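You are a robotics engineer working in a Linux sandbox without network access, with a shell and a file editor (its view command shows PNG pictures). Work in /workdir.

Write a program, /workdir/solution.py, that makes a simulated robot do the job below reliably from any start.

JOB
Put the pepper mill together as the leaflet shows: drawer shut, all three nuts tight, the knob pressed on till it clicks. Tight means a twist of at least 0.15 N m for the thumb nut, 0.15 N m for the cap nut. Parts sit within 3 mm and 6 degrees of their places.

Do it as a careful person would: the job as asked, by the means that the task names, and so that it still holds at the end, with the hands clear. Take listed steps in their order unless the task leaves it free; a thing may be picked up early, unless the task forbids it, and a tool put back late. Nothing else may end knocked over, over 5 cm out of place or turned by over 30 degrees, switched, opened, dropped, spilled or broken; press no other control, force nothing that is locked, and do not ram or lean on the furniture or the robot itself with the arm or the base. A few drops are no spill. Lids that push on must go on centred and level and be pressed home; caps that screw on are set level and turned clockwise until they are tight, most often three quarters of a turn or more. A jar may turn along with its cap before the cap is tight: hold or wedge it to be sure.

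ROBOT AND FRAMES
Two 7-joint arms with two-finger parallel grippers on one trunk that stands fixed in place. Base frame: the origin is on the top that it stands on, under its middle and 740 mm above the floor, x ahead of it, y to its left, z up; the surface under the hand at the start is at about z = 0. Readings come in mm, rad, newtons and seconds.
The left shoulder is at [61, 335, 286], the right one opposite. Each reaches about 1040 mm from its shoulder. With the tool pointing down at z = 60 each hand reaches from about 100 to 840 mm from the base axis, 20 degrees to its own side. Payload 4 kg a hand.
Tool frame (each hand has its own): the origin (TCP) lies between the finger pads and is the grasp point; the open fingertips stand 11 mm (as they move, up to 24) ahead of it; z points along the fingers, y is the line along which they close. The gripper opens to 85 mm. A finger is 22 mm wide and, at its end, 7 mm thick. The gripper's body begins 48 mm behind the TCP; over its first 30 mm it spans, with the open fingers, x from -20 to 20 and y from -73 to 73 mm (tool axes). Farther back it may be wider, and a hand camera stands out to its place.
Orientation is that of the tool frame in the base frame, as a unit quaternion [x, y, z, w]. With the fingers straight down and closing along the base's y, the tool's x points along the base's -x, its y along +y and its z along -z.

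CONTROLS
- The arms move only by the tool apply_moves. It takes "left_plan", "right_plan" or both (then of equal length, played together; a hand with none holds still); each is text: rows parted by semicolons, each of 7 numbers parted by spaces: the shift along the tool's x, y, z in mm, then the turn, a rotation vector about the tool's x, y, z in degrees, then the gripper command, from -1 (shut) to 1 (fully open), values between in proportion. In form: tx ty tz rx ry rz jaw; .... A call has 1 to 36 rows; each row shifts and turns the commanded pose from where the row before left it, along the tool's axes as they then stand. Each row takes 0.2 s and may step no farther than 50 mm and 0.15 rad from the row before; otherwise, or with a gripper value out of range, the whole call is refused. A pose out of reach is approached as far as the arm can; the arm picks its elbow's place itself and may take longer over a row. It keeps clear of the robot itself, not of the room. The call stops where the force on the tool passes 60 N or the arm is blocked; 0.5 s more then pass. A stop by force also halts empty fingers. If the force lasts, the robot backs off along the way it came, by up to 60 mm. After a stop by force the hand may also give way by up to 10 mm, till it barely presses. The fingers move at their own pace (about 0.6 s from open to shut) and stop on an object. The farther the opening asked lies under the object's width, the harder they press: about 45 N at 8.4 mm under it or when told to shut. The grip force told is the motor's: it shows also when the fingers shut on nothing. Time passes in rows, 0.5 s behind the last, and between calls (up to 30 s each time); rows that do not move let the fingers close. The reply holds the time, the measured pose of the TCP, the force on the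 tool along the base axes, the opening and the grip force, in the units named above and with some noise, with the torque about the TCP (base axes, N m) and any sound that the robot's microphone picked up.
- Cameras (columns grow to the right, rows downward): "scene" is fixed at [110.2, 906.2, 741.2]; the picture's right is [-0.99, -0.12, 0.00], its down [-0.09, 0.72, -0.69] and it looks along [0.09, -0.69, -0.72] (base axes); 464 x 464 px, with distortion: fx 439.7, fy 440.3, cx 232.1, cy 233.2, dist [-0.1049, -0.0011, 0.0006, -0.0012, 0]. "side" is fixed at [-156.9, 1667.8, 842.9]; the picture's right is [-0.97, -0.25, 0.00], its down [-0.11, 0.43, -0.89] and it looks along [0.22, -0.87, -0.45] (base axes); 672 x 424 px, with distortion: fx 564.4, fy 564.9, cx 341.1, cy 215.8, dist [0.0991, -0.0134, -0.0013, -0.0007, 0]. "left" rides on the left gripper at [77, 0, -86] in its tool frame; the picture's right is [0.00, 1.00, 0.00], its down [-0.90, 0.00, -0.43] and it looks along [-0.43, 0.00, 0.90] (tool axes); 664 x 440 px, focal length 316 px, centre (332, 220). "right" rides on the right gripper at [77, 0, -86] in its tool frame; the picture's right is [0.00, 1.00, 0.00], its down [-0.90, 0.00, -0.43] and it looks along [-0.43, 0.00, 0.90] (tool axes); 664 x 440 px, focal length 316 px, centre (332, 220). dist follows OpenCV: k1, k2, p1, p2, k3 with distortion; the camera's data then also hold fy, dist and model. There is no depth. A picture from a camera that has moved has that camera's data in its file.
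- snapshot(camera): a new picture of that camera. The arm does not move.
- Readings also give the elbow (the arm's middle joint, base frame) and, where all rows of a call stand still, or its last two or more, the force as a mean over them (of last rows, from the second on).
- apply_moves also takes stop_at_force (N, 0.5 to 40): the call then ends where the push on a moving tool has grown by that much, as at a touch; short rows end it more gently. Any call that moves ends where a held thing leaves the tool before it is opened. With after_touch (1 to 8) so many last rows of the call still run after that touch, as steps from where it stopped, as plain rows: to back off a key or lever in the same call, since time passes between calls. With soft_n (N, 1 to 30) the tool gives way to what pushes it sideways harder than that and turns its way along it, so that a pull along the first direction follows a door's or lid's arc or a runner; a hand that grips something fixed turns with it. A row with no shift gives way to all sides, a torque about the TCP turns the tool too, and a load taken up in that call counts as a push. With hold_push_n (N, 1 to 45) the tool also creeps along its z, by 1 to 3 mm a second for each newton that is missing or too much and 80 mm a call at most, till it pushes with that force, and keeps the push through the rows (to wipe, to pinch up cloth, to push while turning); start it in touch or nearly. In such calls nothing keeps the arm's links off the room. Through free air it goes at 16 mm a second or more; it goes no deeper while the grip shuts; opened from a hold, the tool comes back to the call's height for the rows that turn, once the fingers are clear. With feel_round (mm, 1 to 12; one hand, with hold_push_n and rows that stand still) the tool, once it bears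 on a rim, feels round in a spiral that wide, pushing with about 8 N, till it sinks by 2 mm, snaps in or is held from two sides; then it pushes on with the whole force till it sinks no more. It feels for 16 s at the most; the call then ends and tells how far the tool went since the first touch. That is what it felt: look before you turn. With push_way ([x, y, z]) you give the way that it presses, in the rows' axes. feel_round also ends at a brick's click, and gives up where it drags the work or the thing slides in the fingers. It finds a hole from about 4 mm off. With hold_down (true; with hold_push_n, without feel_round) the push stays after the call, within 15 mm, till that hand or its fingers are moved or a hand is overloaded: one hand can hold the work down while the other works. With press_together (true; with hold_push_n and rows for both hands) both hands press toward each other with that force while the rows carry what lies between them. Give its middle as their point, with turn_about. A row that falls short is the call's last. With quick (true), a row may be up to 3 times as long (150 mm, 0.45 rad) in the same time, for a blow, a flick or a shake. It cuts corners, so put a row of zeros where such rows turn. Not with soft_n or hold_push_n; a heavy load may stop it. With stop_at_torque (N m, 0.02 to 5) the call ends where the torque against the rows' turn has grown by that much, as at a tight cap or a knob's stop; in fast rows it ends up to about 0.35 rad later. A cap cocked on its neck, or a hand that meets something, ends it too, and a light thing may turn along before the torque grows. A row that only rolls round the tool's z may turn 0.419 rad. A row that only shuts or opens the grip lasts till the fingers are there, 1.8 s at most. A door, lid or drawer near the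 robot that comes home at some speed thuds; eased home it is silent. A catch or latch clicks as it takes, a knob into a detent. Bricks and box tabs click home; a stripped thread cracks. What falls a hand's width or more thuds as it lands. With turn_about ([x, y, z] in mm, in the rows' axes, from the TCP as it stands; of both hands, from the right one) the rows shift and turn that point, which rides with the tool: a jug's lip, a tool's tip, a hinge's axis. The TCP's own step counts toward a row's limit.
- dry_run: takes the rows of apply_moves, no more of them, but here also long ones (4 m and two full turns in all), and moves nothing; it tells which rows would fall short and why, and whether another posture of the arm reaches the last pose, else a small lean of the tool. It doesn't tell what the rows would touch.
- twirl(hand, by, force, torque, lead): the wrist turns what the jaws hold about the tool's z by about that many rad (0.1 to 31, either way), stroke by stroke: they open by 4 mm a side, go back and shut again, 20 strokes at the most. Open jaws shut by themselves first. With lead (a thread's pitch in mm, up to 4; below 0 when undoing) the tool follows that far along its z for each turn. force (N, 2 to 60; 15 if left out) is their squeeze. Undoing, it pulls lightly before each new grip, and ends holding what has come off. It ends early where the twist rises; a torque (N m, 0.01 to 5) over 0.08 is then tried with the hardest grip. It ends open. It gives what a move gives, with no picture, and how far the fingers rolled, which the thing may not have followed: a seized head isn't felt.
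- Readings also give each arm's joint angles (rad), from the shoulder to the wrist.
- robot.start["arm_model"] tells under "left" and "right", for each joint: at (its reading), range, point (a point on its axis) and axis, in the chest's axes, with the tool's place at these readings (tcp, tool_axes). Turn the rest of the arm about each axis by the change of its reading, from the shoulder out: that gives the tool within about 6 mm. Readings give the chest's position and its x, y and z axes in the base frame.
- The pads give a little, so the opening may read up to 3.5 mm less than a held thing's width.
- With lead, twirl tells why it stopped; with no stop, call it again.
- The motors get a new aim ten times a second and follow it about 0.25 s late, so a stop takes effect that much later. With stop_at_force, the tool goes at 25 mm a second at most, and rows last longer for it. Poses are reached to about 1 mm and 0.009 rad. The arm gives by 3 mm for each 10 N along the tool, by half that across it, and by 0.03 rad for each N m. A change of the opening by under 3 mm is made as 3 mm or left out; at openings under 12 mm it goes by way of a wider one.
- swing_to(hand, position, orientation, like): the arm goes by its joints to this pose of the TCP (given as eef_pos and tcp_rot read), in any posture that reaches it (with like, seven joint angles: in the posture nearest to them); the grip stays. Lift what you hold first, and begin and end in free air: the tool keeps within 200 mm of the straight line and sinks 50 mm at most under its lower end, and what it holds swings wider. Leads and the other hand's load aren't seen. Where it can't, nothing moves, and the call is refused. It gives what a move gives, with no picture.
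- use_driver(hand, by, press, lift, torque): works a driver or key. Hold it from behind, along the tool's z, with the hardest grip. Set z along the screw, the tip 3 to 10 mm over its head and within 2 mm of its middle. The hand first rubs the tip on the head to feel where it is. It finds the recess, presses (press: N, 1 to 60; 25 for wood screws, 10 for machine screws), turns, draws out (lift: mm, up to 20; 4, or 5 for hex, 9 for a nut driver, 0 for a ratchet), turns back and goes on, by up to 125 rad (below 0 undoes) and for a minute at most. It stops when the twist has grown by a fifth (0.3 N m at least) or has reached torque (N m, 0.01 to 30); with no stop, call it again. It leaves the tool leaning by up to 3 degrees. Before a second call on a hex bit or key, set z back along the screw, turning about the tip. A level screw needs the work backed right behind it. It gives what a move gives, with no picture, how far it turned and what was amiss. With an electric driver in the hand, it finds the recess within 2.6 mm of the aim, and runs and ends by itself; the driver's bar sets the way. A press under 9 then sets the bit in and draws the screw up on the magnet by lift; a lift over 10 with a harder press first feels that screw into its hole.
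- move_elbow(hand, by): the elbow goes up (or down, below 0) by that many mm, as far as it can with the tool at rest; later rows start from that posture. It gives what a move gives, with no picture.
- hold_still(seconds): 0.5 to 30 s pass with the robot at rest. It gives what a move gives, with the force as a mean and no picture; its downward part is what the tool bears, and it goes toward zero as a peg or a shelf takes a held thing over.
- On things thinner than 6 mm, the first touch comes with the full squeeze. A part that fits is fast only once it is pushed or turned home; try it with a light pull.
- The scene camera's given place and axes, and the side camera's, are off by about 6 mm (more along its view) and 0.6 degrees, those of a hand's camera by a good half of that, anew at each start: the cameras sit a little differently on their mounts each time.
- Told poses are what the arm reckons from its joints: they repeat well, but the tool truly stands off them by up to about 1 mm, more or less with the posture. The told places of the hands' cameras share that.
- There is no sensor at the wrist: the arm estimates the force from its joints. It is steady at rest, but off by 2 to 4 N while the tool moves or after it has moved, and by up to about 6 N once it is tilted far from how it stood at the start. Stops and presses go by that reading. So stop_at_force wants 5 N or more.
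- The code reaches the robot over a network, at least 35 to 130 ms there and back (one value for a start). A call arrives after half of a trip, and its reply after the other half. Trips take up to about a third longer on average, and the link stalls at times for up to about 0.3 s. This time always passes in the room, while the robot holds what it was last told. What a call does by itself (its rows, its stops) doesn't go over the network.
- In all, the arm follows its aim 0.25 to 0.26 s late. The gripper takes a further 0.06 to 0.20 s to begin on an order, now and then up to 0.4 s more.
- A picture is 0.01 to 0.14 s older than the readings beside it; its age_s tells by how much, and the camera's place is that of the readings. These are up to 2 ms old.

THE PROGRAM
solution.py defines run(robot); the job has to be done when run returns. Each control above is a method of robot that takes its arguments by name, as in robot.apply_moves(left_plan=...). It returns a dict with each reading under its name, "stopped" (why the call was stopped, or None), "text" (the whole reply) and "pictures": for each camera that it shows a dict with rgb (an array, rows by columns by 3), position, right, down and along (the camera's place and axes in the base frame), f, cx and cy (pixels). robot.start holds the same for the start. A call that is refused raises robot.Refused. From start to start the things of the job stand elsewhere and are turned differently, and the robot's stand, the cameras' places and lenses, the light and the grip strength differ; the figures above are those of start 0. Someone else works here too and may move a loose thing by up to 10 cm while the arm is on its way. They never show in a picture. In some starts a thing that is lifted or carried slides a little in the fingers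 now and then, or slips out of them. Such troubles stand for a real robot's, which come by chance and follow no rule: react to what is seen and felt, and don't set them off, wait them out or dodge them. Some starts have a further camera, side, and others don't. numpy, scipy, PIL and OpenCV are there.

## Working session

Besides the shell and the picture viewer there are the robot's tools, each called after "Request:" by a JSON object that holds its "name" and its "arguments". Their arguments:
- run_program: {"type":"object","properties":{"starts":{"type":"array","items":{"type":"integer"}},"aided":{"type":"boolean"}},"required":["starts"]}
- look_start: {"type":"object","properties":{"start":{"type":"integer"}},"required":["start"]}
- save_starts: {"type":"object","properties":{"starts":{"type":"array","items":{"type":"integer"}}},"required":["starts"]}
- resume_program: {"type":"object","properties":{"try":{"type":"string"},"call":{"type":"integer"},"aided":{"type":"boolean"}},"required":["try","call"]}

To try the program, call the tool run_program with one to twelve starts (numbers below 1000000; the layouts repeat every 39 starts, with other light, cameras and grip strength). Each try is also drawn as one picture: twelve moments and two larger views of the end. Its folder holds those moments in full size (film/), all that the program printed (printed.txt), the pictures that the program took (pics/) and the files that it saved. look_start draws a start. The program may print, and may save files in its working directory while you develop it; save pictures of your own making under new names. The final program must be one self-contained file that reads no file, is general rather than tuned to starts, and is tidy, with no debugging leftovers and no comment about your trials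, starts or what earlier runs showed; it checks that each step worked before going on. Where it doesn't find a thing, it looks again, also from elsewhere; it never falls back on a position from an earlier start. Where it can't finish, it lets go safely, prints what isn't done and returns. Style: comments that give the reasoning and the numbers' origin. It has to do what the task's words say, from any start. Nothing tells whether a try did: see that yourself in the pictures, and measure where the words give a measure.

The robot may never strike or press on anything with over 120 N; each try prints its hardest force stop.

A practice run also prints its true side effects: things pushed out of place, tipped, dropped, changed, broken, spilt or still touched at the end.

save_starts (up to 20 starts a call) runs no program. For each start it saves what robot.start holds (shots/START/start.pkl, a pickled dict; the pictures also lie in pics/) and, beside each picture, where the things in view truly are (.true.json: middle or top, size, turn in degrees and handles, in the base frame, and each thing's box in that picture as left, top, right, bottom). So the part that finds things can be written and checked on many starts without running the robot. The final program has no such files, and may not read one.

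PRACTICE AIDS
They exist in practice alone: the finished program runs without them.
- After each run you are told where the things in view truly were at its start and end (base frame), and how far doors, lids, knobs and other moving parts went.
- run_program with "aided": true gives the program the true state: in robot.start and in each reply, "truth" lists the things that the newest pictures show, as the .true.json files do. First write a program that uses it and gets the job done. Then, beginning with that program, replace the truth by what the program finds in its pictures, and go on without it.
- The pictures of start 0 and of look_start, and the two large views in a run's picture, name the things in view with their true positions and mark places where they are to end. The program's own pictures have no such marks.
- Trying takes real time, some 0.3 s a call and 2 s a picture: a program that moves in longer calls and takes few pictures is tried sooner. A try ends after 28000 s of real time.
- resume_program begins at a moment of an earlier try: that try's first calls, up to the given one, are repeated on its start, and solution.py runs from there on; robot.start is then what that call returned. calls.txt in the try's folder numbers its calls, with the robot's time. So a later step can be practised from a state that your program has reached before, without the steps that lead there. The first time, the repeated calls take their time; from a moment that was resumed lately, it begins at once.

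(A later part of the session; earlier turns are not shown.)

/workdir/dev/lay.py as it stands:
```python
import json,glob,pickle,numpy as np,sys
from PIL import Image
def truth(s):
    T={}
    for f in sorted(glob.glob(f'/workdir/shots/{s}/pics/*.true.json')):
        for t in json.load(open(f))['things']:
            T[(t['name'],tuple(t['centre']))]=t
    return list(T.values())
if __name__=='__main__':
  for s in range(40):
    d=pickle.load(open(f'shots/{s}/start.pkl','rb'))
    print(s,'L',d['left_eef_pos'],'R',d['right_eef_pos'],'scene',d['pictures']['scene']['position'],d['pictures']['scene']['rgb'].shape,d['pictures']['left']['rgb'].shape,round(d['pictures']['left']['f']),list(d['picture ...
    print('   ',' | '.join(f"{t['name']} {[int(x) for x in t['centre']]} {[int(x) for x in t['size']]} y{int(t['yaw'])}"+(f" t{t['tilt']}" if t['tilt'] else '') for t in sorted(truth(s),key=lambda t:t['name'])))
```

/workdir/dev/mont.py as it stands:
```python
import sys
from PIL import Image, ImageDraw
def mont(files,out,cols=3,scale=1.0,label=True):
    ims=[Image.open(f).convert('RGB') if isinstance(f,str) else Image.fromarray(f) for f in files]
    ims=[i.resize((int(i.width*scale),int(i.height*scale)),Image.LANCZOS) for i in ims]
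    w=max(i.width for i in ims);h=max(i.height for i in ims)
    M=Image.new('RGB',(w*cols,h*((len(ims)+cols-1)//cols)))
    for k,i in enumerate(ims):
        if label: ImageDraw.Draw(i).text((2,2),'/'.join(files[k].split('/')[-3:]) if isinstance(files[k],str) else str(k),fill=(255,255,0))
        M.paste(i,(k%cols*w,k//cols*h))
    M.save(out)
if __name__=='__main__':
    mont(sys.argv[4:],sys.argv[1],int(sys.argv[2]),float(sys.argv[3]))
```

```bash
cd /workdir && cat src/20_view.py src/30_arm.py
```

```text
# ----------------------------------------------------------------------------
# Pictures of the hands' cameras, and fitting shapes to their edges
# ----------------------------------------------------------------------------

# The camera in the tool frame as the robot tells it: right, down, along.
MOUNT = pose((76.9, 0.0, -85.9), np.array([Y, unit((-0.903, 0, -0.43)), unit((-0.43, 0, 0.903))]).T)
FOCAL, CENTRE, FRAME = 316.4, np.array([332.0, 220.0]), np.array([664, 440])


def tip_ahead(opening):
    """How far the fingertips stand ahead of the TCP: 11 mm open, 24 mm shut, on a 57 mm link."""
    return 24.3 - 57.15 + np.sqrt(57.15 ** 2 - (opening / 2 - 5.3) ** 2)


def project(points):
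    """Pixels of points that are given in the camera's frame."""
    return CENTRE - 0.5 + FOCAL * points[..., :2] / np.maximum(points[..., 2:], 1.0)


def paint(mask, points, value=1):
    """Fills the outline of a convex body that is given in the camera's frame."""
    points = points[points[:, 2] > 5]
    if len(points) > 2:
        pixels = np.clip(project(points), -3000, 3000) * 8
        cv2.fillConvexPoly(mask, cv2.convexHull(pixels.astype(np.int32)), value, shift=3)


def sample(image, pixels):
    return cv2.remap(image, pixels.astype(np.float32), None, cv2.INTER_LINEAR, borderMode=cv2.BORDER_REPLICATE)


def block(xs, ys, zs):
    return np.array(list(itertools.product(xs, ys, zs)), float)


def gripper_mask(mount, opening):
    """Where a hand's own fingers, links and body lie in its picture, with about a mm to spare."""
    mask = np.zeros(FRAME[::-1], np.uint8)
    tip, half = tip_ahead(opening), opening / 2
    pad = np.r_[block((-12, 12), (half - 1, half + 9), (tip - 39, tip + 1)),
                block((-9, 9), (half + 17,), (tip - 39, tip - 16))]
    links = np.r_[block((-15, 15), (half + 3, half + 24), (tip - 37,)),
                  block((-21, 21), (half + 1, half + 36), (tip - 48,)),
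                  block((-21, 21), (half / 2, 75), (-62,))]
    for body in (pad, links, block((-38, 32), (0, 38), (-62, -66))):
        for side in (1, -1):
            paint(mask, carry(inv(mount), body * (1, side, 1)))
    return mask


class View:
    """One picture with the pose of the tool that took it."""

    def __init__(self, rgb, hand, tool, opening, mounts):
        # The tool's pose is that of the readings, which the moves go by; the picture's own is a mm off it.
        self.rgb, self.hand, self.tool, self.opening, self.mounts = rgb, hand, tool, opening, mounts
        self.smooth = cv2.GaussianBlur(rgb.astype(np.float32), (0, 0), 0.6)
        # Edges count against the light around them, to be as strong in shade; 20 keeps the grain of black down.
        self.light = np.exp(cv2.GaussianBlur(np.log(self.smooth + 20), (0, 0), 6))
        self.blind = gripper_mask(mounts[hand], opening)

    @property
    def camera(self):
        return self.tool @ self.mounts[self.hand]

    def pixels(self, points):
        return project(carry(inv(self.camera), points))

    def rays(self, pixels):
        flat = (np.asarray(pixels, float) - CENTRE + 0.5) / FOCAL
        return np.concatenate([flat, np.ones_like(flat[..., :1])], -1) @ self.camera[:3, :3].T

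    def on_level(self, pixels, z):
        """Where the pixels' rays meet the level z; rays that rise end far away."""
        eye, rays = self.camera[:3, 3], self.rays(pixels)
        return eye + rays * ((z - eye[2]) / np.minimum(rays[..., 2:], -1e-3))

    def shows(self, pixels):
        col, row = np.clip(np.round(pixels), 0, FRAME - 1).astype(int).T
        return ((pixels > 3) & (pixels < FRAME - 4)).all(-1) & (self.blind[row, col] == 0).T

    def steps(self, pixels, normals, reach):
        """Colour change per pixel along each normal, at half pixels out to the reach."""
        offsets = np.arange(-reach - 1, reach + 1.1, 0.5)
        line = pixels[:, None] + offsets[:, None] * normals[:, None]
        sideways = normals[:, None, ::-1] * (1, -1)
        values = sum(sample(self.smooth, line + k * sideways) for k in (-1, 0, 1)) / 3
        return offsets[1:-1], norm((values[:, 2:] - values[:, :-2]) / sample(self.light, line[:, 1:-1]))


class Outline:
    """A shape's edges as one view should show them, given the shape's pose and what may hide it."""

    def __init__(self, shape, T, view, others=(), only=None):
        self.view = view
        eye = view.camera[:3, 3]
        points, along = shape.seen_edges(carry(inv(T), eye))
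        keep = view.shows(view.pixels(carry(T, points)))
        if only:
            keep &= only(points)
        for other, place in others:
            keep &= ~other.hides(carry(inv(place) @ T, points), carry(inv(place), eye))
        self.points, self.along = points[keep], along[keep]

    def match(self, T, reach):
        """Pixels from each sample to the picture's edge, their weights, and how a step changes them."""
        M = inv(self.view.camera) @ T
        p = carry(M, self.points)
        pixels = project(p)
        normals = unit(project(p + 0.1 * self.along @ M[:3, :3].T) - pixels)[:, ::-1] * (1, -1)
        offsets, step = self.view.steps(pixels, normals, reach)
        mid, rows = step[:, 1:-1], np.arange(len(p))
        peaks = (mid >= step[:, :-2]) & (mid > step[:, 2:])
        k = (peaks * mid / (mid + 0.15) * np.exp(-(offsets[1:-1] / reach) ** 2)).argmax(1)
        a, b, c = step[rows, k], step[rows, k + 1], step[rows, k + 2]
        miss = offsets[k + 1] + np.clip(0.25 * (a - c) / np.minimum(a - 2 * b + c, -1e-6), -0.25, 0.25)
        # The table's grain makes steps of about 0.025; real edges are over 0.08.
        weight = peaks[rows, k] * np.clip((b - 0.025) / 0.06, 0, 1)
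        pull = np.c_[normals, -(normals * p[:, :2]).sum(1) / p[:, 2]] * FOCAL / p[:, 2:]
        own = pull @ M[:3, :3]
        return miss, weight, np.c_[own, np.cross(self.points, own)], -np.c_[pull, np.cross(p, pull)]


def robust_step(miss, weight, slope, stiff, gone, reach):
    """Least squares that heeds far edges less and less, held by springs to where the fit began."""
    step = np.zeros(len(stiff))
    for scale in (reach, reach / 2, reach / 4):
        w = weight / (1 + ((miss - slope @ step) / scale) ** 2)
        step = np.linalg.solve(slope.T * w @ slope + np.diag(stiff), slope.T @ (w * miss) - stiff * gone)
    return step


def fit(shape, T, views, freedom, reaches=(8, 5, 3, 2), others=(), only=None, axes=np.eye(3)):
    """Moves a shape till its edges lie on the pictures'.

    freedom: how far it is expected to be off along and about the axes (mm, degrees).
    Returns the pose and the share of its edges that were found within a pixel.
    """
    stiff = 1 / np.square(np.r_[freedom[:3], np.radians(freedom[3:])] + 1e-5)
    gone, share = np.zeros(6), 0.0
    for reach in reaches:
        outlines = [o for o in (Outline(shape, T, v, others, only) for v in views) if len(o.points) > 5]
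        if not outlines:
            return T, 0.0
        for _ in range(2):
            miss, weight, slope, _ = (np.concatenate(c) for c in zip(*(o.match(T, reach) for o in outlines)))
            share = float(np.mean(weight * (np.abs(miss) < 1.0)))
            to_own = np.kron(np.eye(2), T[:3, :3].T @ axes)
            step = robust_step(miss, weight, slope @ to_own, stiff, gone, reach)
            T, gone = T @ nudge(to_own @ step), gone + step
    return T, share


def fit_mount(shape, T, views, reaches=(10, 6, 4, 3, 2, 2)):
    """Fits a shape's pose and the camera's seat on the hand together, from views all round it."""
    hand, mounts = views[0].hand, views[0].mounts
    # The shape stands flat on the table; the camera is off by some 4 mm and 0.4 degrees.
    stiff = 1 / np.square([50, 50, 0.05, 0.001, 0.001, 1, 4, 4, 4, 0.007, 0.007, 0.007])
    first = T
    for reach in reaches:
        outlines = [o for o in (Outline(shape, T, v) for v in views) if len(o.points) > 5]
        for _ in range(2):
            found = [o.match(T, reach) for o in outlines]
            miss, weight, by_pose, by_mount = (np.concatenate(c) for c in zip(*found))
            gone = np.r_[step_of(inv(first) @ T), step_of(inv(MOUNT) @ mounts[hand])]
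            step = robust_step(miss, weight, np.c_[by_pose, by_mount], stiff, gone, reach)
            T, mounts[hand] = T @ nudge(step[:6]), mounts[hand] @ nudge(step[6:])
    return T, [float(np.mean(w * (np.abs(m) < 1.0))) for m, w, _, _ in found]


# ----------------------------------------------------------------------------
# The arms' kinematics, and the room that they must keep clear of
# ----------------------------------------------------------------------------

def gripper_balls(opening):
    """Rows of x, y, z, radius in the tool frame that cover fingers, links, body and camera."""
    tip, half = tip_ahead(opening), opening / 2
    finger = np.array([(x, half + y, tip, 0) for x in (-11, 0, 11) for y in (0, 7.5)]
                      + [(x, half + 6, tip - z, 6.5) for x in (-5, 5) for z in (12, 24)]
                      + [(0, half + 9, tip - 38, 15), (0, half + 12, tip - 56, 21), (0, 42 + 0.27 * half, -64, 22)])
    body = [(0, 0, -88, 39), (0, 0, -125, 42), (0, 0, -165, 47), (45, 20, -160, 32), (45, -20, -160, 32),
            (83, 0, -97, 28)]
    return np.r_[finger, finger * (1, -1, 1, 1), body]


class Arm:
    """Forward and inverse kinematics, for many poses at once."""

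    def __init__(self, model, chest):
        self.axes, self.points = unit(model["axis"]), np.array(model["point"]) + chest
        self.tool = pose(np.array(model["tcp"]) + chest,
                         Rotation.from_matrix(np.transpose(model["tool_axes"])).as_matrix())
        # From here on the model is that of all joints at zero, the arm pointing straight up.
        self.points, self.axes, self.tool = (c[0] for c in self.chain(-np.array([model["at"]])))
        self.signs = np.sign(self.axes.sum(1))
        self.shoulder = np.r_[self.points[0, :2], self.points[1, 2]]
        self.upper, self.fore = self.points[3, 2] - self.points[1, 2], self.points[5, 2] - self.points[3, 2]
        self.hand = self.tool[2, 3] - self.points[5, 2]
        # Room to spare at each joint's ends, for the small corrections that follow a planned pose.
        self.limits = np.array(model["range"]) + np.outer([0.2, 0.2, 0.2, 0.03, 0.2, 0.04, 0.1], [1, -1])
        self.limits[3, 0] = 0.3

    def chain(self, Q):
        """Each joint's point and axis, and the tool's pose, for rows of joint angles."""
        R, t = np.tile(np.eye(3), (len(Q), 1, 1)), np.zeros((len(Q), 3))
        points, axes = [], []
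        for axis, point, q in zip(self.axes, self.points, Q.T[..., None, None]):
            points.append(R @ point + t)
            axes.append(R @ axis)
            K = np.cross(np.eye(3), axis)
            R = R @ (np.eye(3) + np.sin(q) * K + (1 - np.cos(q)) * (K @ K))
            t = points[-1] - R @ point
        moved = np.tile(np.eye(4), (len(Q), 1, 1))
        moved[:, :3, :3], moved[:, :3, 3] = R, t
        return np.stack(points, 1), np.stack(axes, 1), moved @ self.tool

    def solve(self, tools, spare=0.0):
        """Joint angles with the elbow straight up (joint 3 at zero), and which of them are usable."""
        tools = np.reshape(tools, (-1, 4, 4))
        place, R = tools[:, :3, 3], tools[:, :3, :3]
        wrist = place - self.hand * R[:, :, 2] - self.shoulder
        a, b = self.upper, self.fore
        d = np.clip(norm(wrist), a - b + 10, a + b - 1)
        Q = np.zeros((len(tools), 7))
        Q[:, 0] = np.arctan2(wrist[:, 1], wrist[:, 0])
        Q[:, 1] = np.arctan2(norm(wrist[:, :2]), wrist[:, 2]) - np.arccos((a * a + d * d - b * b) / (2 * a * d))
        Q[:, 3] = np.arccos((d * d - a * a - b * b) / (2 * a * b))
        forearm = Rotation.from_euler("ZY", np.c_[Q[:, 0], Q[:, 1] + Q[:, 3]])
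        rest = forearm.inv().as_matrix() @ R @ self.tool[:3, :3].T
        Q[:, 4] = np.arctan(rest[:, 1, 2] * rest[:, 0, 2] / (rest[:, 0, 2] ** 2 + 1e-5))
        Q[:, 5] = np.arctan2(rest[:, 0, 2] * np.cos(Q[:, 4]) + rest[:, 1, 2] * np.sin(Q[:, 4]), rest[:, 2, 2])
        rest = Rotation.from_euler("ZY", Q[:, 4:6]).inv().as_matrix() @ rest
        Q[:, 6] = np.arctan2(rest[:, 1, 0], rest[:, 0, 0])
        Q *= self.signs
        for _ in range(3):  # Newton steps take up the links' small sideways offsets
            points, axes, now = self.chain(Q)
            twist = Rotation.from_matrix(R @ now[:, :3, :3].transpose(0, 2, 1)).as_rotvec()
            error = np.c_[place - now[:, :3, 3], 300 * twist]
            J = np.concatenate([np.cross(axes, now[:, None, :3, 3] - points), 300 * axes], 2)
            J[:, 2] = 0
            step = J @ np.linalg.solve(J.transpose(0, 2, 1) @ J + 20 * np.eye(6), error[..., None])
            Q += np.clip(step[..., 0], -0.2, 0.2)
        return Q, (norm(error) < 2) & ((Q - spare > self.limits[:, 0]) & (Q + spare < self.limits[:, 1])).all(1)

    def balls(self, Q, carried):
        """Centres and radii of balls that cover the arm's links, then those that ride on its tool."""
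        points, _, tools = self.chain(Q)
        links = [(1, 3, np.linspace(0.15, 1, 7), [50] * 6 + [62]), (3, 5, np.linspace(0.2, 1, 5), [45] * 4 + [55]),
                 (5, 6, np.array([0.35, 0.65]), [42] * 2)]
        centres = [points[:, None, i] + t[:, None] * (points[:, None, j] - points[:, None, i]) for i, j, t, _ in links]
        centres.append(carried[:, :3] @ tools[:, :3, :3].transpose(0, 2, 1) + tools[:, None, :3, 3])
        return np.concatenate(centres, 1), np.concatenate([link[3] for link in links] + [carried[:, 3]])


LINK_BALLS, UPPER_BALLS = 14, 9  # how many of Arm.balls cover the links, and those next to its own column


def from_box(points, low, high):
    over = np.maximum(low - points, points - high)
    return norm(np.maximum(over, 0)) + np.minimum(over.max(-1), 0)


def from_rod(points, a, b, radius):
    a, run = np.array(a, float), np.subtract(b, a)
    return norm(points - a - np.clip((points - a) @ run / (run @ run), 0, 1)[..., None] * run) - radius


def from_mast(points):
    """Distance from the robot's mast: its foot, the plate on that, the leaning pole and the head."""
    return np.min([np.maximum(norm(points[..., :2]) - 53, points[..., 2] - 85),
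                   from_box(points, np.array([-120, -38, 70]), np.array([82, 38, 116])),
                   from_rod(points, (-3, 0, 110), (-175, 0, 680), 28),
                   from_rod(points, (-175, 0, 700), (-150, 0, 860), 85)], 0)


# The leaflet leans on a stand. Its frame: the middle of its lower edge, x toward the wall behind it.
LEAFLET_HALF, LEAFLET_TOP, LEAFLET_DEEP = 210.0, np.array([152.0, 264.0]), 193.0


def from_leaflet(points, leaflet):
    """Distance from the leaflet with its stand, and from the wall that it stands before."""
    x, y, z = np.moveaxis(carry(inv(leaflet), points), -1, 0)
    run = unit(LEAFLET_TOP)
    wedge = np.max([run[0] * z - run[1] * x, np.abs(y) - LEAFLET_HALF, z - LEAFLET_TOP[1], -x], 0)
    return np.minimum(wedge, LEAFLET_DEEP + 25 - x)


def from_part(points, part):
    p = carry(inv(part.pose), points)
    shape = part.shape
    if part.name == "case":
        p[..., 0] = np.abs(p[..., 0])
        return np.min([from_box(p, shape.low, np.array([62, 62, 8])),
                       from_box(p, np.array([-59, -59, 0]), np.array([59, 59, 68])),
                       from_rod(p, (POST_X, 0, 68), (POST_X, 0, POST_TOP - 3), 3)], 0)
    if part.name == "shaft":
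        return np.minimum(from_rod(p, (0, 0, 10), (0, 0, 86), 5), norm(p - (0, 0, 8)) - 15)
    if part.symmetry == 0:
        return from_box(np.stack([norm(p[..., :2]), p[..., 2]], -1), shape.low[1:], shape.high[1:])
    return from_box(p, shape.low, shape.high)
```

```bash
cd /workdir && cat src/40_hand.py; cat dev/fake.py dev/logwrap.py dev/u.py
```

```text
# ----------------------------------------------------------------------------
# Moving the hands
# ----------------------------------------------------------------------------

class Trouble(Exception):
    """A step did not work as planned; it may be tried again."""


class Room:
    """What is known of the table: the parts, the leaflet and both hands."""

    def __init__(self, robot):
        self.robot, self.readings = robot, robot.start
        self.parts, self.leaflet = mill_parts(), None
        self.case = self.parts["case"]
        self.mounts = {name: MOUNT.copy() for name in HANDS}
        self.hands = [Hand(self, name) for name in HANDS]

    def other(self, hand):
        return self.hands[hand is self.hands[0]]

    def resting(self, but=()):
        """The parts whose places are known and that are in no hand."""
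        held = [hand.load for hand in self.hands]
        return [p for p in self.parts.values() if p.pose is not None and p not in held and p not in but]

    def set_case(self, T):
        """The case's pose is new; what is fitted has moved with it."""
        for part in self.parts.values():
            if part.fitted:
                part.pose = T @ inv(self.case.pose) @ part.pose
        self.case.pose = T

    @contextmanager
    def supposing(self, poses):
        """For planning: the parts stand at these poses for a while (None: they are gone)."""
        real = {part: part.pose for part in poses}
        try:
            for part, T in poses.items():
                part.pose = T
            yield
        finally:
            for part, T in real.items():
                part.pose = T

    def from_fixed(self, points):
        gap = from_mast(points)
        return gap if self.leaflet is None else np.minimum(gap, from_leaflet(points, self.leaflet))

    def from_furniture(self, points):
        return np.min([self.from_fixed(points)] + [hand.from_column(points) for hand in self.hands], 0)

    def clearance(self, hand, Q, carried, but=(), other_arm=True):
        """Least free mm round an arm and what rides on its tool, for each row of joint angles.

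        Parts are known to a mm or two, the room and the robot's own shape only to about 10.
        """
        centres, radii = hand.arm.balls(Q, carried)
        other = self.other(hand)
        gap = np.minimum(self.from_fixed(centres), other.from_column(centres)) - 10
        gap[:, UPPER_BALLS:] = np.minimum(gap[:, UPPER_BALLS:], hand.from_column(centres[:, UPPER_BALLS:]) - 10)
        gap[:, :LINK_BALLS] -= 10  # the elbow strays a little from the planned posture
        gap = np.minimum(gap, centres[..., 2] + 0.5)
        if other_arm:
            theirs, sizes = other.arm.balls(other.joints[None], other.carried())
            gap = np.minimum(gap, (cdist(centres.reshape(-1, 3), theirs[0]) - sizes).min(1).reshape(gap.shape) - 4)
        low = centres[..., 2] - radii < 200
        for part in self.resting(but):
            gap[low] = np.minimum(gap[low], from_part(centres[low], part) - 1)
        return (gap - radii).min(1)


def load_balls(part, held):
    """Points all over a part's outside, in the frame of the tool that holds it."""
    return np.c_[carry(held, part.shape.sparse), np.zeros(len(part.shape.sparse))]


class Hand:
    """One arm with its gripper and camera."""

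    def __init__(self, room, name):
        self.room, self.name, start = room, name, room.robot.start
        self.arm = Arm(start["arm_model"][name], np.array(start["chest position"]))
        # Rows go on from the commanded pose. The joints stick within 0.7 mm of it, so
        # correcting from the measured pose would only add that error a second time.
        self.aim = self.tool
        self.asked = 85.0      # the opening that the fingers are told
        self.load = None       # the part in the fingers
        self.held = None       # its pose in the tool frame
        self.gripped = 0.0     # the opening with which it was taken
        self.way_out = None    # the place in free air from which it went in among things
        self.stays = False     # parked, or holding the work: the other hand needn't send it away

    def reading(self, what):
        return np.array(self.room.readings[f"{self.name}_{what}"], float)

    @property
    def tool(self):
        return pose(self.reading("eef_pos"), Rotation.from_quat(self.reading("tcp_rot")).as_matrix())

    @property
    def joints(self):
        return self.reading("joint angles")

    @property
    def opening(self):
        return float(self.reading("width"))

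    def from_column(self, points):
        return from_rod(points, self.arm.shoulder * (1, 1, 0), self.arm.shoulder, 50)

    def carried(self):
        balls = gripper_balls(max(self.opening, self.asked))
        return balls if self.load is None else np.r_[balls, load_balls(self.load, self.held)]

    def call(self, control, **arguments):
        try:
            self.room.readings = getattr(self.room.robot, control)(**arguments)
        except self.room.robot.Refused as refusal:
            raise Trouble(f"{control} was refused: {refusal}") from None
        return self.room.readings

    def check_load(self):
        if self.load is not None and self.opening < 0.6 * self.gripped:
            part, self.load = self.load, None
            part.pose, part.lost_at = None, self.tool[:3, 3]
            raise Trouble(f"the {part.name} has slipped out of the {self.name} hand")

    def rows(self, steps, **options):
        """Plays steps (mm and rad in the tool's axes); the reply of the last call made."""
        jaw = np.clip(self.asked / 42.5 - 1, -1, 1)
        text = [" ".join(f"{v:.4f}" for v in (*s[:3], *np.degrees(s[3:]), jaw)) for s in steps]
        for first in range(0, len(text), 36):
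            reply = self.call("apply_moves", **{f"{self.name}_plan": "; ".join(text[first:first + 36])}, **options)
            if reply["stopped"]:
                break
        return reply

    def line(self, goal, pace=25.0, **options):
        """Straight to a pose at pace mm a row; whether it got there without a stop."""
        start, whole = self.aim, step_of(inv(self.aim) @ goal)
        count = int(max(norm(whole[:3]) / pace, norm(whole[3:]) / 0.1)) + 1
        steps = [np.r_[Rotation.from_rotvec(-whole[3:] * i / count).apply(whole[:3]), whole[3:]] / count
                 for i in range(count)]
        stopped = self.rows(steps, **options)["stopped"]
        self.aim = goal
        if stopped:  # the commanded pose stays on the line, as far along as the tool got
            way = whole * (1, 1, 1, 1e4, 1e4, 1e4)
            self.aim = start @ nudge(whole * (step_of(inv(start) @ self.tool) @ way) / (whole @ way + 1e-9))
        self.check_load()
        return not stopped

    def press(self, force, rows):
        """Pushes along the fingers with that force, for so many rows."""
        reply = self.rows([np.zeros(6)] * rows, hold_push_n=force)
        self.aim = self.aim @ shift(z=(inv(self.aim) @ self.tool)[2, 3])
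        return reply

    def fingers(self, opening):
        opening = min(opening, 85.0)
        if opening != self.asked:
            self.asked = opening
            self.rows([np.zeros(6)])

    def look(self):
        self.line(self.aim)  # a row at rest, as the picture is up to 0.14 s older than the readings
        picture = self.room.robot.snapshot(camera=self.name)["pictures"][self.name]
        return View(picture["rgb"], self.name, self.tool, self.opening, self.room.mounts)

    def effort(self, Q, start=None):
        """Seconds to get to each posture: a swing takes 2.9 s for each rad of the joint that goes farthest."""
        return 2.9 * np.abs(Q - (self.joints if start is None else start)).max(-1)

    def route(self, goal):
        """Postures that lead to the goal's, the joints moving evenly between them, clear of everything."""
        start, carried = self.joints, self.carried()
        ends = self.arm.chain(np.array([start, goal]))[2]
        above = [shift(z=z - T[2, 3]) @ T for T in ends for z in (160, 220, 300, 400) if z > T[2, 3] + 5]
        outs = [unit((T[:3, 3] - self.arm.hand * T[:3, 2] - self.arm.shoulder) * (1, 1, 0)) for T in ends]
        drawn_in = [tool_down(np.r_[(self.arm.shoulder + radius * out)[:2], z], heading(out))
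                    for out in outs for radius, z in ((270, 240), (250, 420), (420, 400))]
        Q, usable = self.arm.solve(above + drawn_in)
        Q[len(above):, 6] = np.repeat(np.linspace(start[6], goal[6], 4)[1:3], 3)
        nodes = np.r_[[start, goal], Q[usable]]
        gaps = self.room.clearance(self, nodes, carried)
        queue, done = [(0.0, 0.0, [0])], set()
        while queue:
            _, spent, path = heapq.heappop(queue)
            here = path[-1]
            if here in done:
                continue
            if len(path) > 1:
                a, b = nodes[path[-2]], nodes[here]
                count = int(max(np.abs(b - a)[:6].max() / 0.025, abs(b[6] - a[6]) / 0.12)) + 2
                # 15 mm to spare on the way, or nearly as much as an end of the whole way has.
                wanted = min([15.0] + [gaps[k] - 1 for k in (0, 1) if k in path[-2:]])
                if self.room.clearance(self, np.linspace(a, b, count), carried).min() < wanted:
                    continue
            if here == 1:
                return nodes[path]
            done.add(here)
            for k, node in enumerate(nodes):
                if k not in done and gaps[k] > min(15.0, *(gaps[:2] - 1)):
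                    cost = spent + 0.8 + self.effort(node, nodes[here])
                    heapq.heappush(queue, (cost + self.effort(goal, node), cost, path + [k]))
        raise Trouble(f"no clear way for the {self.name} hand")

    def back_out(self):
        if self.way_out is not None and norm(self.way_out - self.aim[:3, 3]) > 4:
            self.line(pose(self.way_out, self.aim[:3, :3]))
        self.way_out = None

    def travel(self, goal):
        """Through free air to a pose of the tool. Swings keep the planned posture; rows would not."""
        self.back_out()
        Q, usable = self.arm.solve(goal)
        if not usable[0]:
            raise Trouble(f"a pose is out of the {self.name} hand's reach")
        path, self.stays = self.route(Q[0]), False
        for a, b in zip(path, path[1:]):
            # Over 1.3 rad an arc would leave the 200 mm within which swing_to keeps to even joint moves.
            for q in np.linspace(a, b, int(max(np.abs(b - a)[:6].max() / 1.3, abs(b[6] - a[6]) / 2.8)) + 2)[1:]:
                T = self.arm.chain(q[None])[2][0]
                stopped = self.call("swing_to", hand=self.name, position=T[:3, 3].tolist(), like=q.tolist(),
                                    orientation=Rotation.from_matrix(T[:3, :3]).as_quat().tolist())["stopped"]
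                self.aim = self.tool if stopped else T
                self.check_load()
                if stopped:
                    raise Trouble(f"the {self.name} hand was stopped on its way: {stopped}")

    def rate(self, tools, carried, but=(), other_arm=False):
        """Postures for poses of the tool, and their clearance: far below zero where out of reach."""
        Q, usable = self.arm.solve(tools, spare=0.04)
        gaps = np.full(len(Q), -999.0)
        if usable.any():
            gaps[usable] = self.room.clearance(self, Q[usable], carried, but, other_arm)
        return Q, gaps

    def outward(self, bearing, radius, z, tilt=0.0):
        """A pose of the tool on a bearing from its shoulder, with the camera outermost."""
        return tool_down(carry(standing(*self.arm.shoulder[:2], bearing), (radius, 0, z)), bearing, tilt)

    def park(self):
        """High up and as far round to its own side as the wall allows, out of the other hand's way."""
        if self.stays:
            return
        bearings = np.sign(self.arm.shoulder[1]) * np.arange(-45, 46, 15)
        Q, _ = self.arm.solve([self.outward(bearing, 240, 420) for bearing in bearings])
        Q[:, 6] = np.clip(0, self.joints[6] - 1, self.joints[6] + 1)
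        clear = self.room.clearance(self, Q, self.carried(), other_arm=False) > 20
        self.travel(self.arm.chain(Q[np.flatnonzero(clear)[-1:] if clear.any() else [0]])[2][0])
        self.stays = True

    def go(self, goal):
        """Travels, with the other hand out of the way; what follows is undone by going back to the goal."""
        self.room.other(self).park()
        self.travel(goal)
        self.way_out = goal[:3, 3]
# kinematic stand-in for the robot, to catch plain errors before a real try
import sys,os,pickle,importlib.util,numpy as np
sys.path.insert(0,'/workdir/dev')
from lay import truth
spec=importlib.util.spec_from_file_location('sol','/workdir/solution.py');S=importlib.util.module_from_spec(spec);spec.loader.exec_module(S)
class Fake:
    class Refused(Exception): pass
    def __init__(s,k):
        s.start=pickle.load(open(f'/workdir/shots/{k}/start.pkl','rb'));s.start['truth']=truth(k);s.st=dict(s.start)
        s.arm={h:S.Arm(s.start['arm_model'][h],np.array(s.start['chest position'])) for h in S.HANDS}
    def T(s,h): return S.pose(s.st[h+'_eef_pos'],S.Rotation.from_quat(s.st[h+'_tcp_rot']).as_matrix())
    def set(s,h,T,dt,q=None):
        s.st=dict(s.st);s.st[h+'_eef_pos']=T[:3,3].round(1).tolist();s.st[h+'_tcp_rot']=S.Rotation.from_matrix(T[:3,:3]).as_quat()
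        s.st[h+'_joint angles']=s.arm[h].solve(T)[0][0] if q is None else q;s.st['time_s']+=dt;s.st['text']='time_s';return s.st
    def swing_to(s,hand,position,orientation,like):
        return s.set(hand,S.pose(position,S.Rotation.from_quat(orientation).as_matrix()),.8+2.9*np.abs(np.array(like)-s.st[hand+'_joint angles']).max(),like)
    def apply_moves(s,**k):
        h='left' if 'left_plan' in k else 'right';T=s.T(h);rows=[np.array(r.split(),float) for r in k[h+'_plan'].split(';')]
        for r in rows: T=T@S.nudge(np.r_[r[:3],np.radians(r[3:6])])
        s.st[h+'_width']=max((r[6]+1)*42.5,s.width(h));return s.set(h,T,.6+.2*len(rows))
    def width(s,h): return 7
    def twirl(s,**k): return s.st
    def snapshot(s,camera):
        C=s.T(camera)@S.MOUNT
        return dict(truth=s.start['truth'],pictures={camera:dict(rgb=np.zeros((440,664,3),np.uint8),position=C[:3,3],right=C[:3,0],down=C[:3,1],along=C[:3,2])})
if __name__=='__main__':
    os.makedirs('/tmp/fake',exist_ok=True);os.chdir('/tmp/fake')
    for k in sys.argv[1:]: S.run(Fake(int(k)));os.system('tail -n 4 log.txt | cut -c1-200')

import pickle, time, os, traceback
class LogRobot:
    def __init__(s, robot):
        s.r=robot; s.start=dict(robot.start); s.Refused=robot.Refused; s.n=0; s.f=open('log.txt','w',buffering=1); s.pics=[]; s.room=None
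        if 'arm_model' not in s.start: s.start['arm_model']=pickle.load(open('/workdir/shots/0/start.pkl','rb'))['arm_model']
        s.st=s.start; s.truth=s.start.get('truth'); s.t0=time.time(); os.makedirs('v',exist_ok=True)
    def note(s,*a): s.f.write('   # '+' '.join(str(np.round(x,2).tolist()) if isinstance(x,(np.ndarray,float,np.floating)) else str(x) for x in a)+'\n')
    def __getattr__(s,name):
        def f(**k):
            try: r=getattr(s.r,name)(**k)
            except s.Refused as e: s.note('REFUSED',name,e); raise
            s.n+=1
            if r.get('truth'): s.truth=r['truth']
            if name=='snapshot':
                h=k['camera'];P=dict(r['pictures'][h]);P.update(hand=h,truth=r.get('truth'),opening=s.st.get(h+'_width'),n=s.n,state={a:b for a,b in s.st.items() if a not in('pictures','text','truth','arm_model')})
                if s.room:
                    P['mounts']={a:b.copy() for a,b in s.room.mounts.items()};P['leaflet']=s.room.leaflet
                    P['parts']={p.name:(p.pose,p.fitted) for p in s.room.parts.values()};P['loads']={x.name:(x.load.name,x.held) for x in s.room.hands if x.load}
                pickle.dump(P,open('v/%04d.pkl'%s.n,'wb'));s.f.write('%d snap %s\n'%(s.n,h));return r
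            s.st=r;h=k.get('hand') or ('left' if 'left_plan' in k else 'right')
            ex=[l for l in r['text'].split('\n') if not l.startswith(('time_s','left_','right_','chest','left joints','right joints','hardest','stops so'))]
            o={a:(round(b,2) if isinstance(b,float) else b) for a,b in k.items() if a not in('hand','left_plan','right_plan','position','orientation','like')}
            R=Rotation.from_quat(r[h+'_tcp_rot']).as_matrix();q=r[h+'_joint angles']
            s.f.write('%d %.0fs %s %s %s%s yaw%.1f tilt%.1f F%s Tz%.2f w%.1f q3=%.2f q7=%.2f %s\n'%(s.n,r['time_s'],name[:5],h[0],o or '',r[h+'_eef_pos'],np.degrees(np.arctan2(R[1,0],R[0,0])),np.degrees(np.arccos(min(1,-R[2,2]))),r[h+'_ft_force'],r[h+'_wrist_torque'][2],r[h+'_width'],q[2],q[6],' | '.join(ex) and '!! '+' | '.join(ex)))
            return r
        return f
LOG=[None]
def note(*a):
    if LOG[0]: LOG[0].note(*a)
def six(T): return np.r_[T[:3,3],np.degrees(Rotation.from_matrix(T[:3,:3]).as_euler('xyz'))]
def true_pose(t,part): return standing(*t['centre'][:2],t['yaw'],t['foot_top_z'][0])@shift(*-part.shape.middle[:2])
def run(robot):
    LOG[0]=L=LogRobot(robot)
    try: main(L)
    except Exception: L.note(traceback.format_exc());print(traceback.format_exc()[-300:])
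    L.note('real',time.time()-L.t0,'cpu',time.process_time())
import pickle,numpy as np,cv2,sys
sys.path.insert(0,'/workdir/dev')
from mont import mont
from lay import truth
np.set_printoptions(suppress=True,precision=2,linewidth=170)
def start(s): return pickle.load(open(f'/workdir/shots/{s}/start.pkl','rb'))
def proj(P,X):
    v=np.asarray(X,float)-P['position'];z=v@P['along'];x=v@P['right']/z;y=v@P['down']/z
    if 'dist' in P:
        k=P['dist'];r=x*x+y*y;g=1+k[0]*r+k[1]*r*r;x,y=x*g,y*g
    return np.stack([P['cx']+P['f']*x,P['cy']+P.get('fy',P['f'])*y],-1)
def ray(P,u,v):
    x,y=(u-P['cx'])/P['f'],(v-P['cy'])/P['f']
    if 'dist' in P:
        x0,y0=x,y
        for i in range(5):
            r=x*x+y*y;g=1+P['dist'][0]*r+P['dist'][1]*r*r;x,y=x0/g,y0/g
    d=P['along']+x*P['right']+y*P['down'];return d/np.linalg.norm(d)
def tri(obs):
    A=np.zeros((3,3));b=np.zeros(3)
    for P,u,v in obs:
        d=ray(P,u,v);M=np.eye(3)-np.outer(d,d);A+=M;b+=M@P['position']
    return np.linalg.solve(A,b)
def load(pat='[0-9]*'):
    import glob,types
    m=types.ModuleType('S');src=''.join(open(f).read() for f in sorted(glob.glob('/workdir/src/'+pat+'.py')))
    open('/tmp/S_all.py','w').write(src);exec(compile(src,'/tmp/S_all.py','exec'),m.__dict__);return m
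def overlay(S,v,items,z=3,pad=20,size=None,draw=True):
    pts=[v.pixels(S.carry(T,S.Outline(sh,T,v).points)) for sh,T in items];A=np.concatenate(pts+[np.clip(v.pixels(S.carry(items[0][1],items[0][0].middle))[None],10,[650,430])])
    lo=np.maximum(A.min(0)-pad,0).astype(int);hi=np.minimum(A.max(0)+pad,[664,440]).astype(int)
    if size: z=size/(hi-lo).max()
    im=cv2.resize(v.rgb[lo[1]:hi[1],lo[0]:hi[0]],None,fx=z,fy=z,interpolation=cv2.INTER_CUBIC)
    im=(255*(im/255.)**.7).astype(np.uint8)
    if draw:
      for p in A[:-1]: cv2.circle(im,tuple((((p-lo+.5)*z-.5)*16).astype(int)),12,(0,255,0),-1,cv2.LINE_AA,4)
    return im
def views(S,run,nums=None,mounts=None):
    import glob
    out=[]
    for f in sorted(glob.glob(f'/workdir/runs/{run}/v/*.pkl')):
        if nums is not None and int(f[-8:-4]) not in nums: continue
        P=pickle.load(open(f,'rb'));h=P['hand'];v=S.View(P['rgb'],h,S.pose(P['state'][h+'_eef_pos'],S.Rotation.from_quat(P['state'][h+'_tcp_rot']).as_matrix()),P['opening'],mounts or P['mounts']);v.P=P;v.n=P['n'];out.append(v)
    return out
def six(T):
    from scipy.spatial.transform import Rotation
    return np.r_[T[:3,3],np.degrees(Rotation.from_matrix(T[:3,:3]).as_euler('xyz'))]
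```

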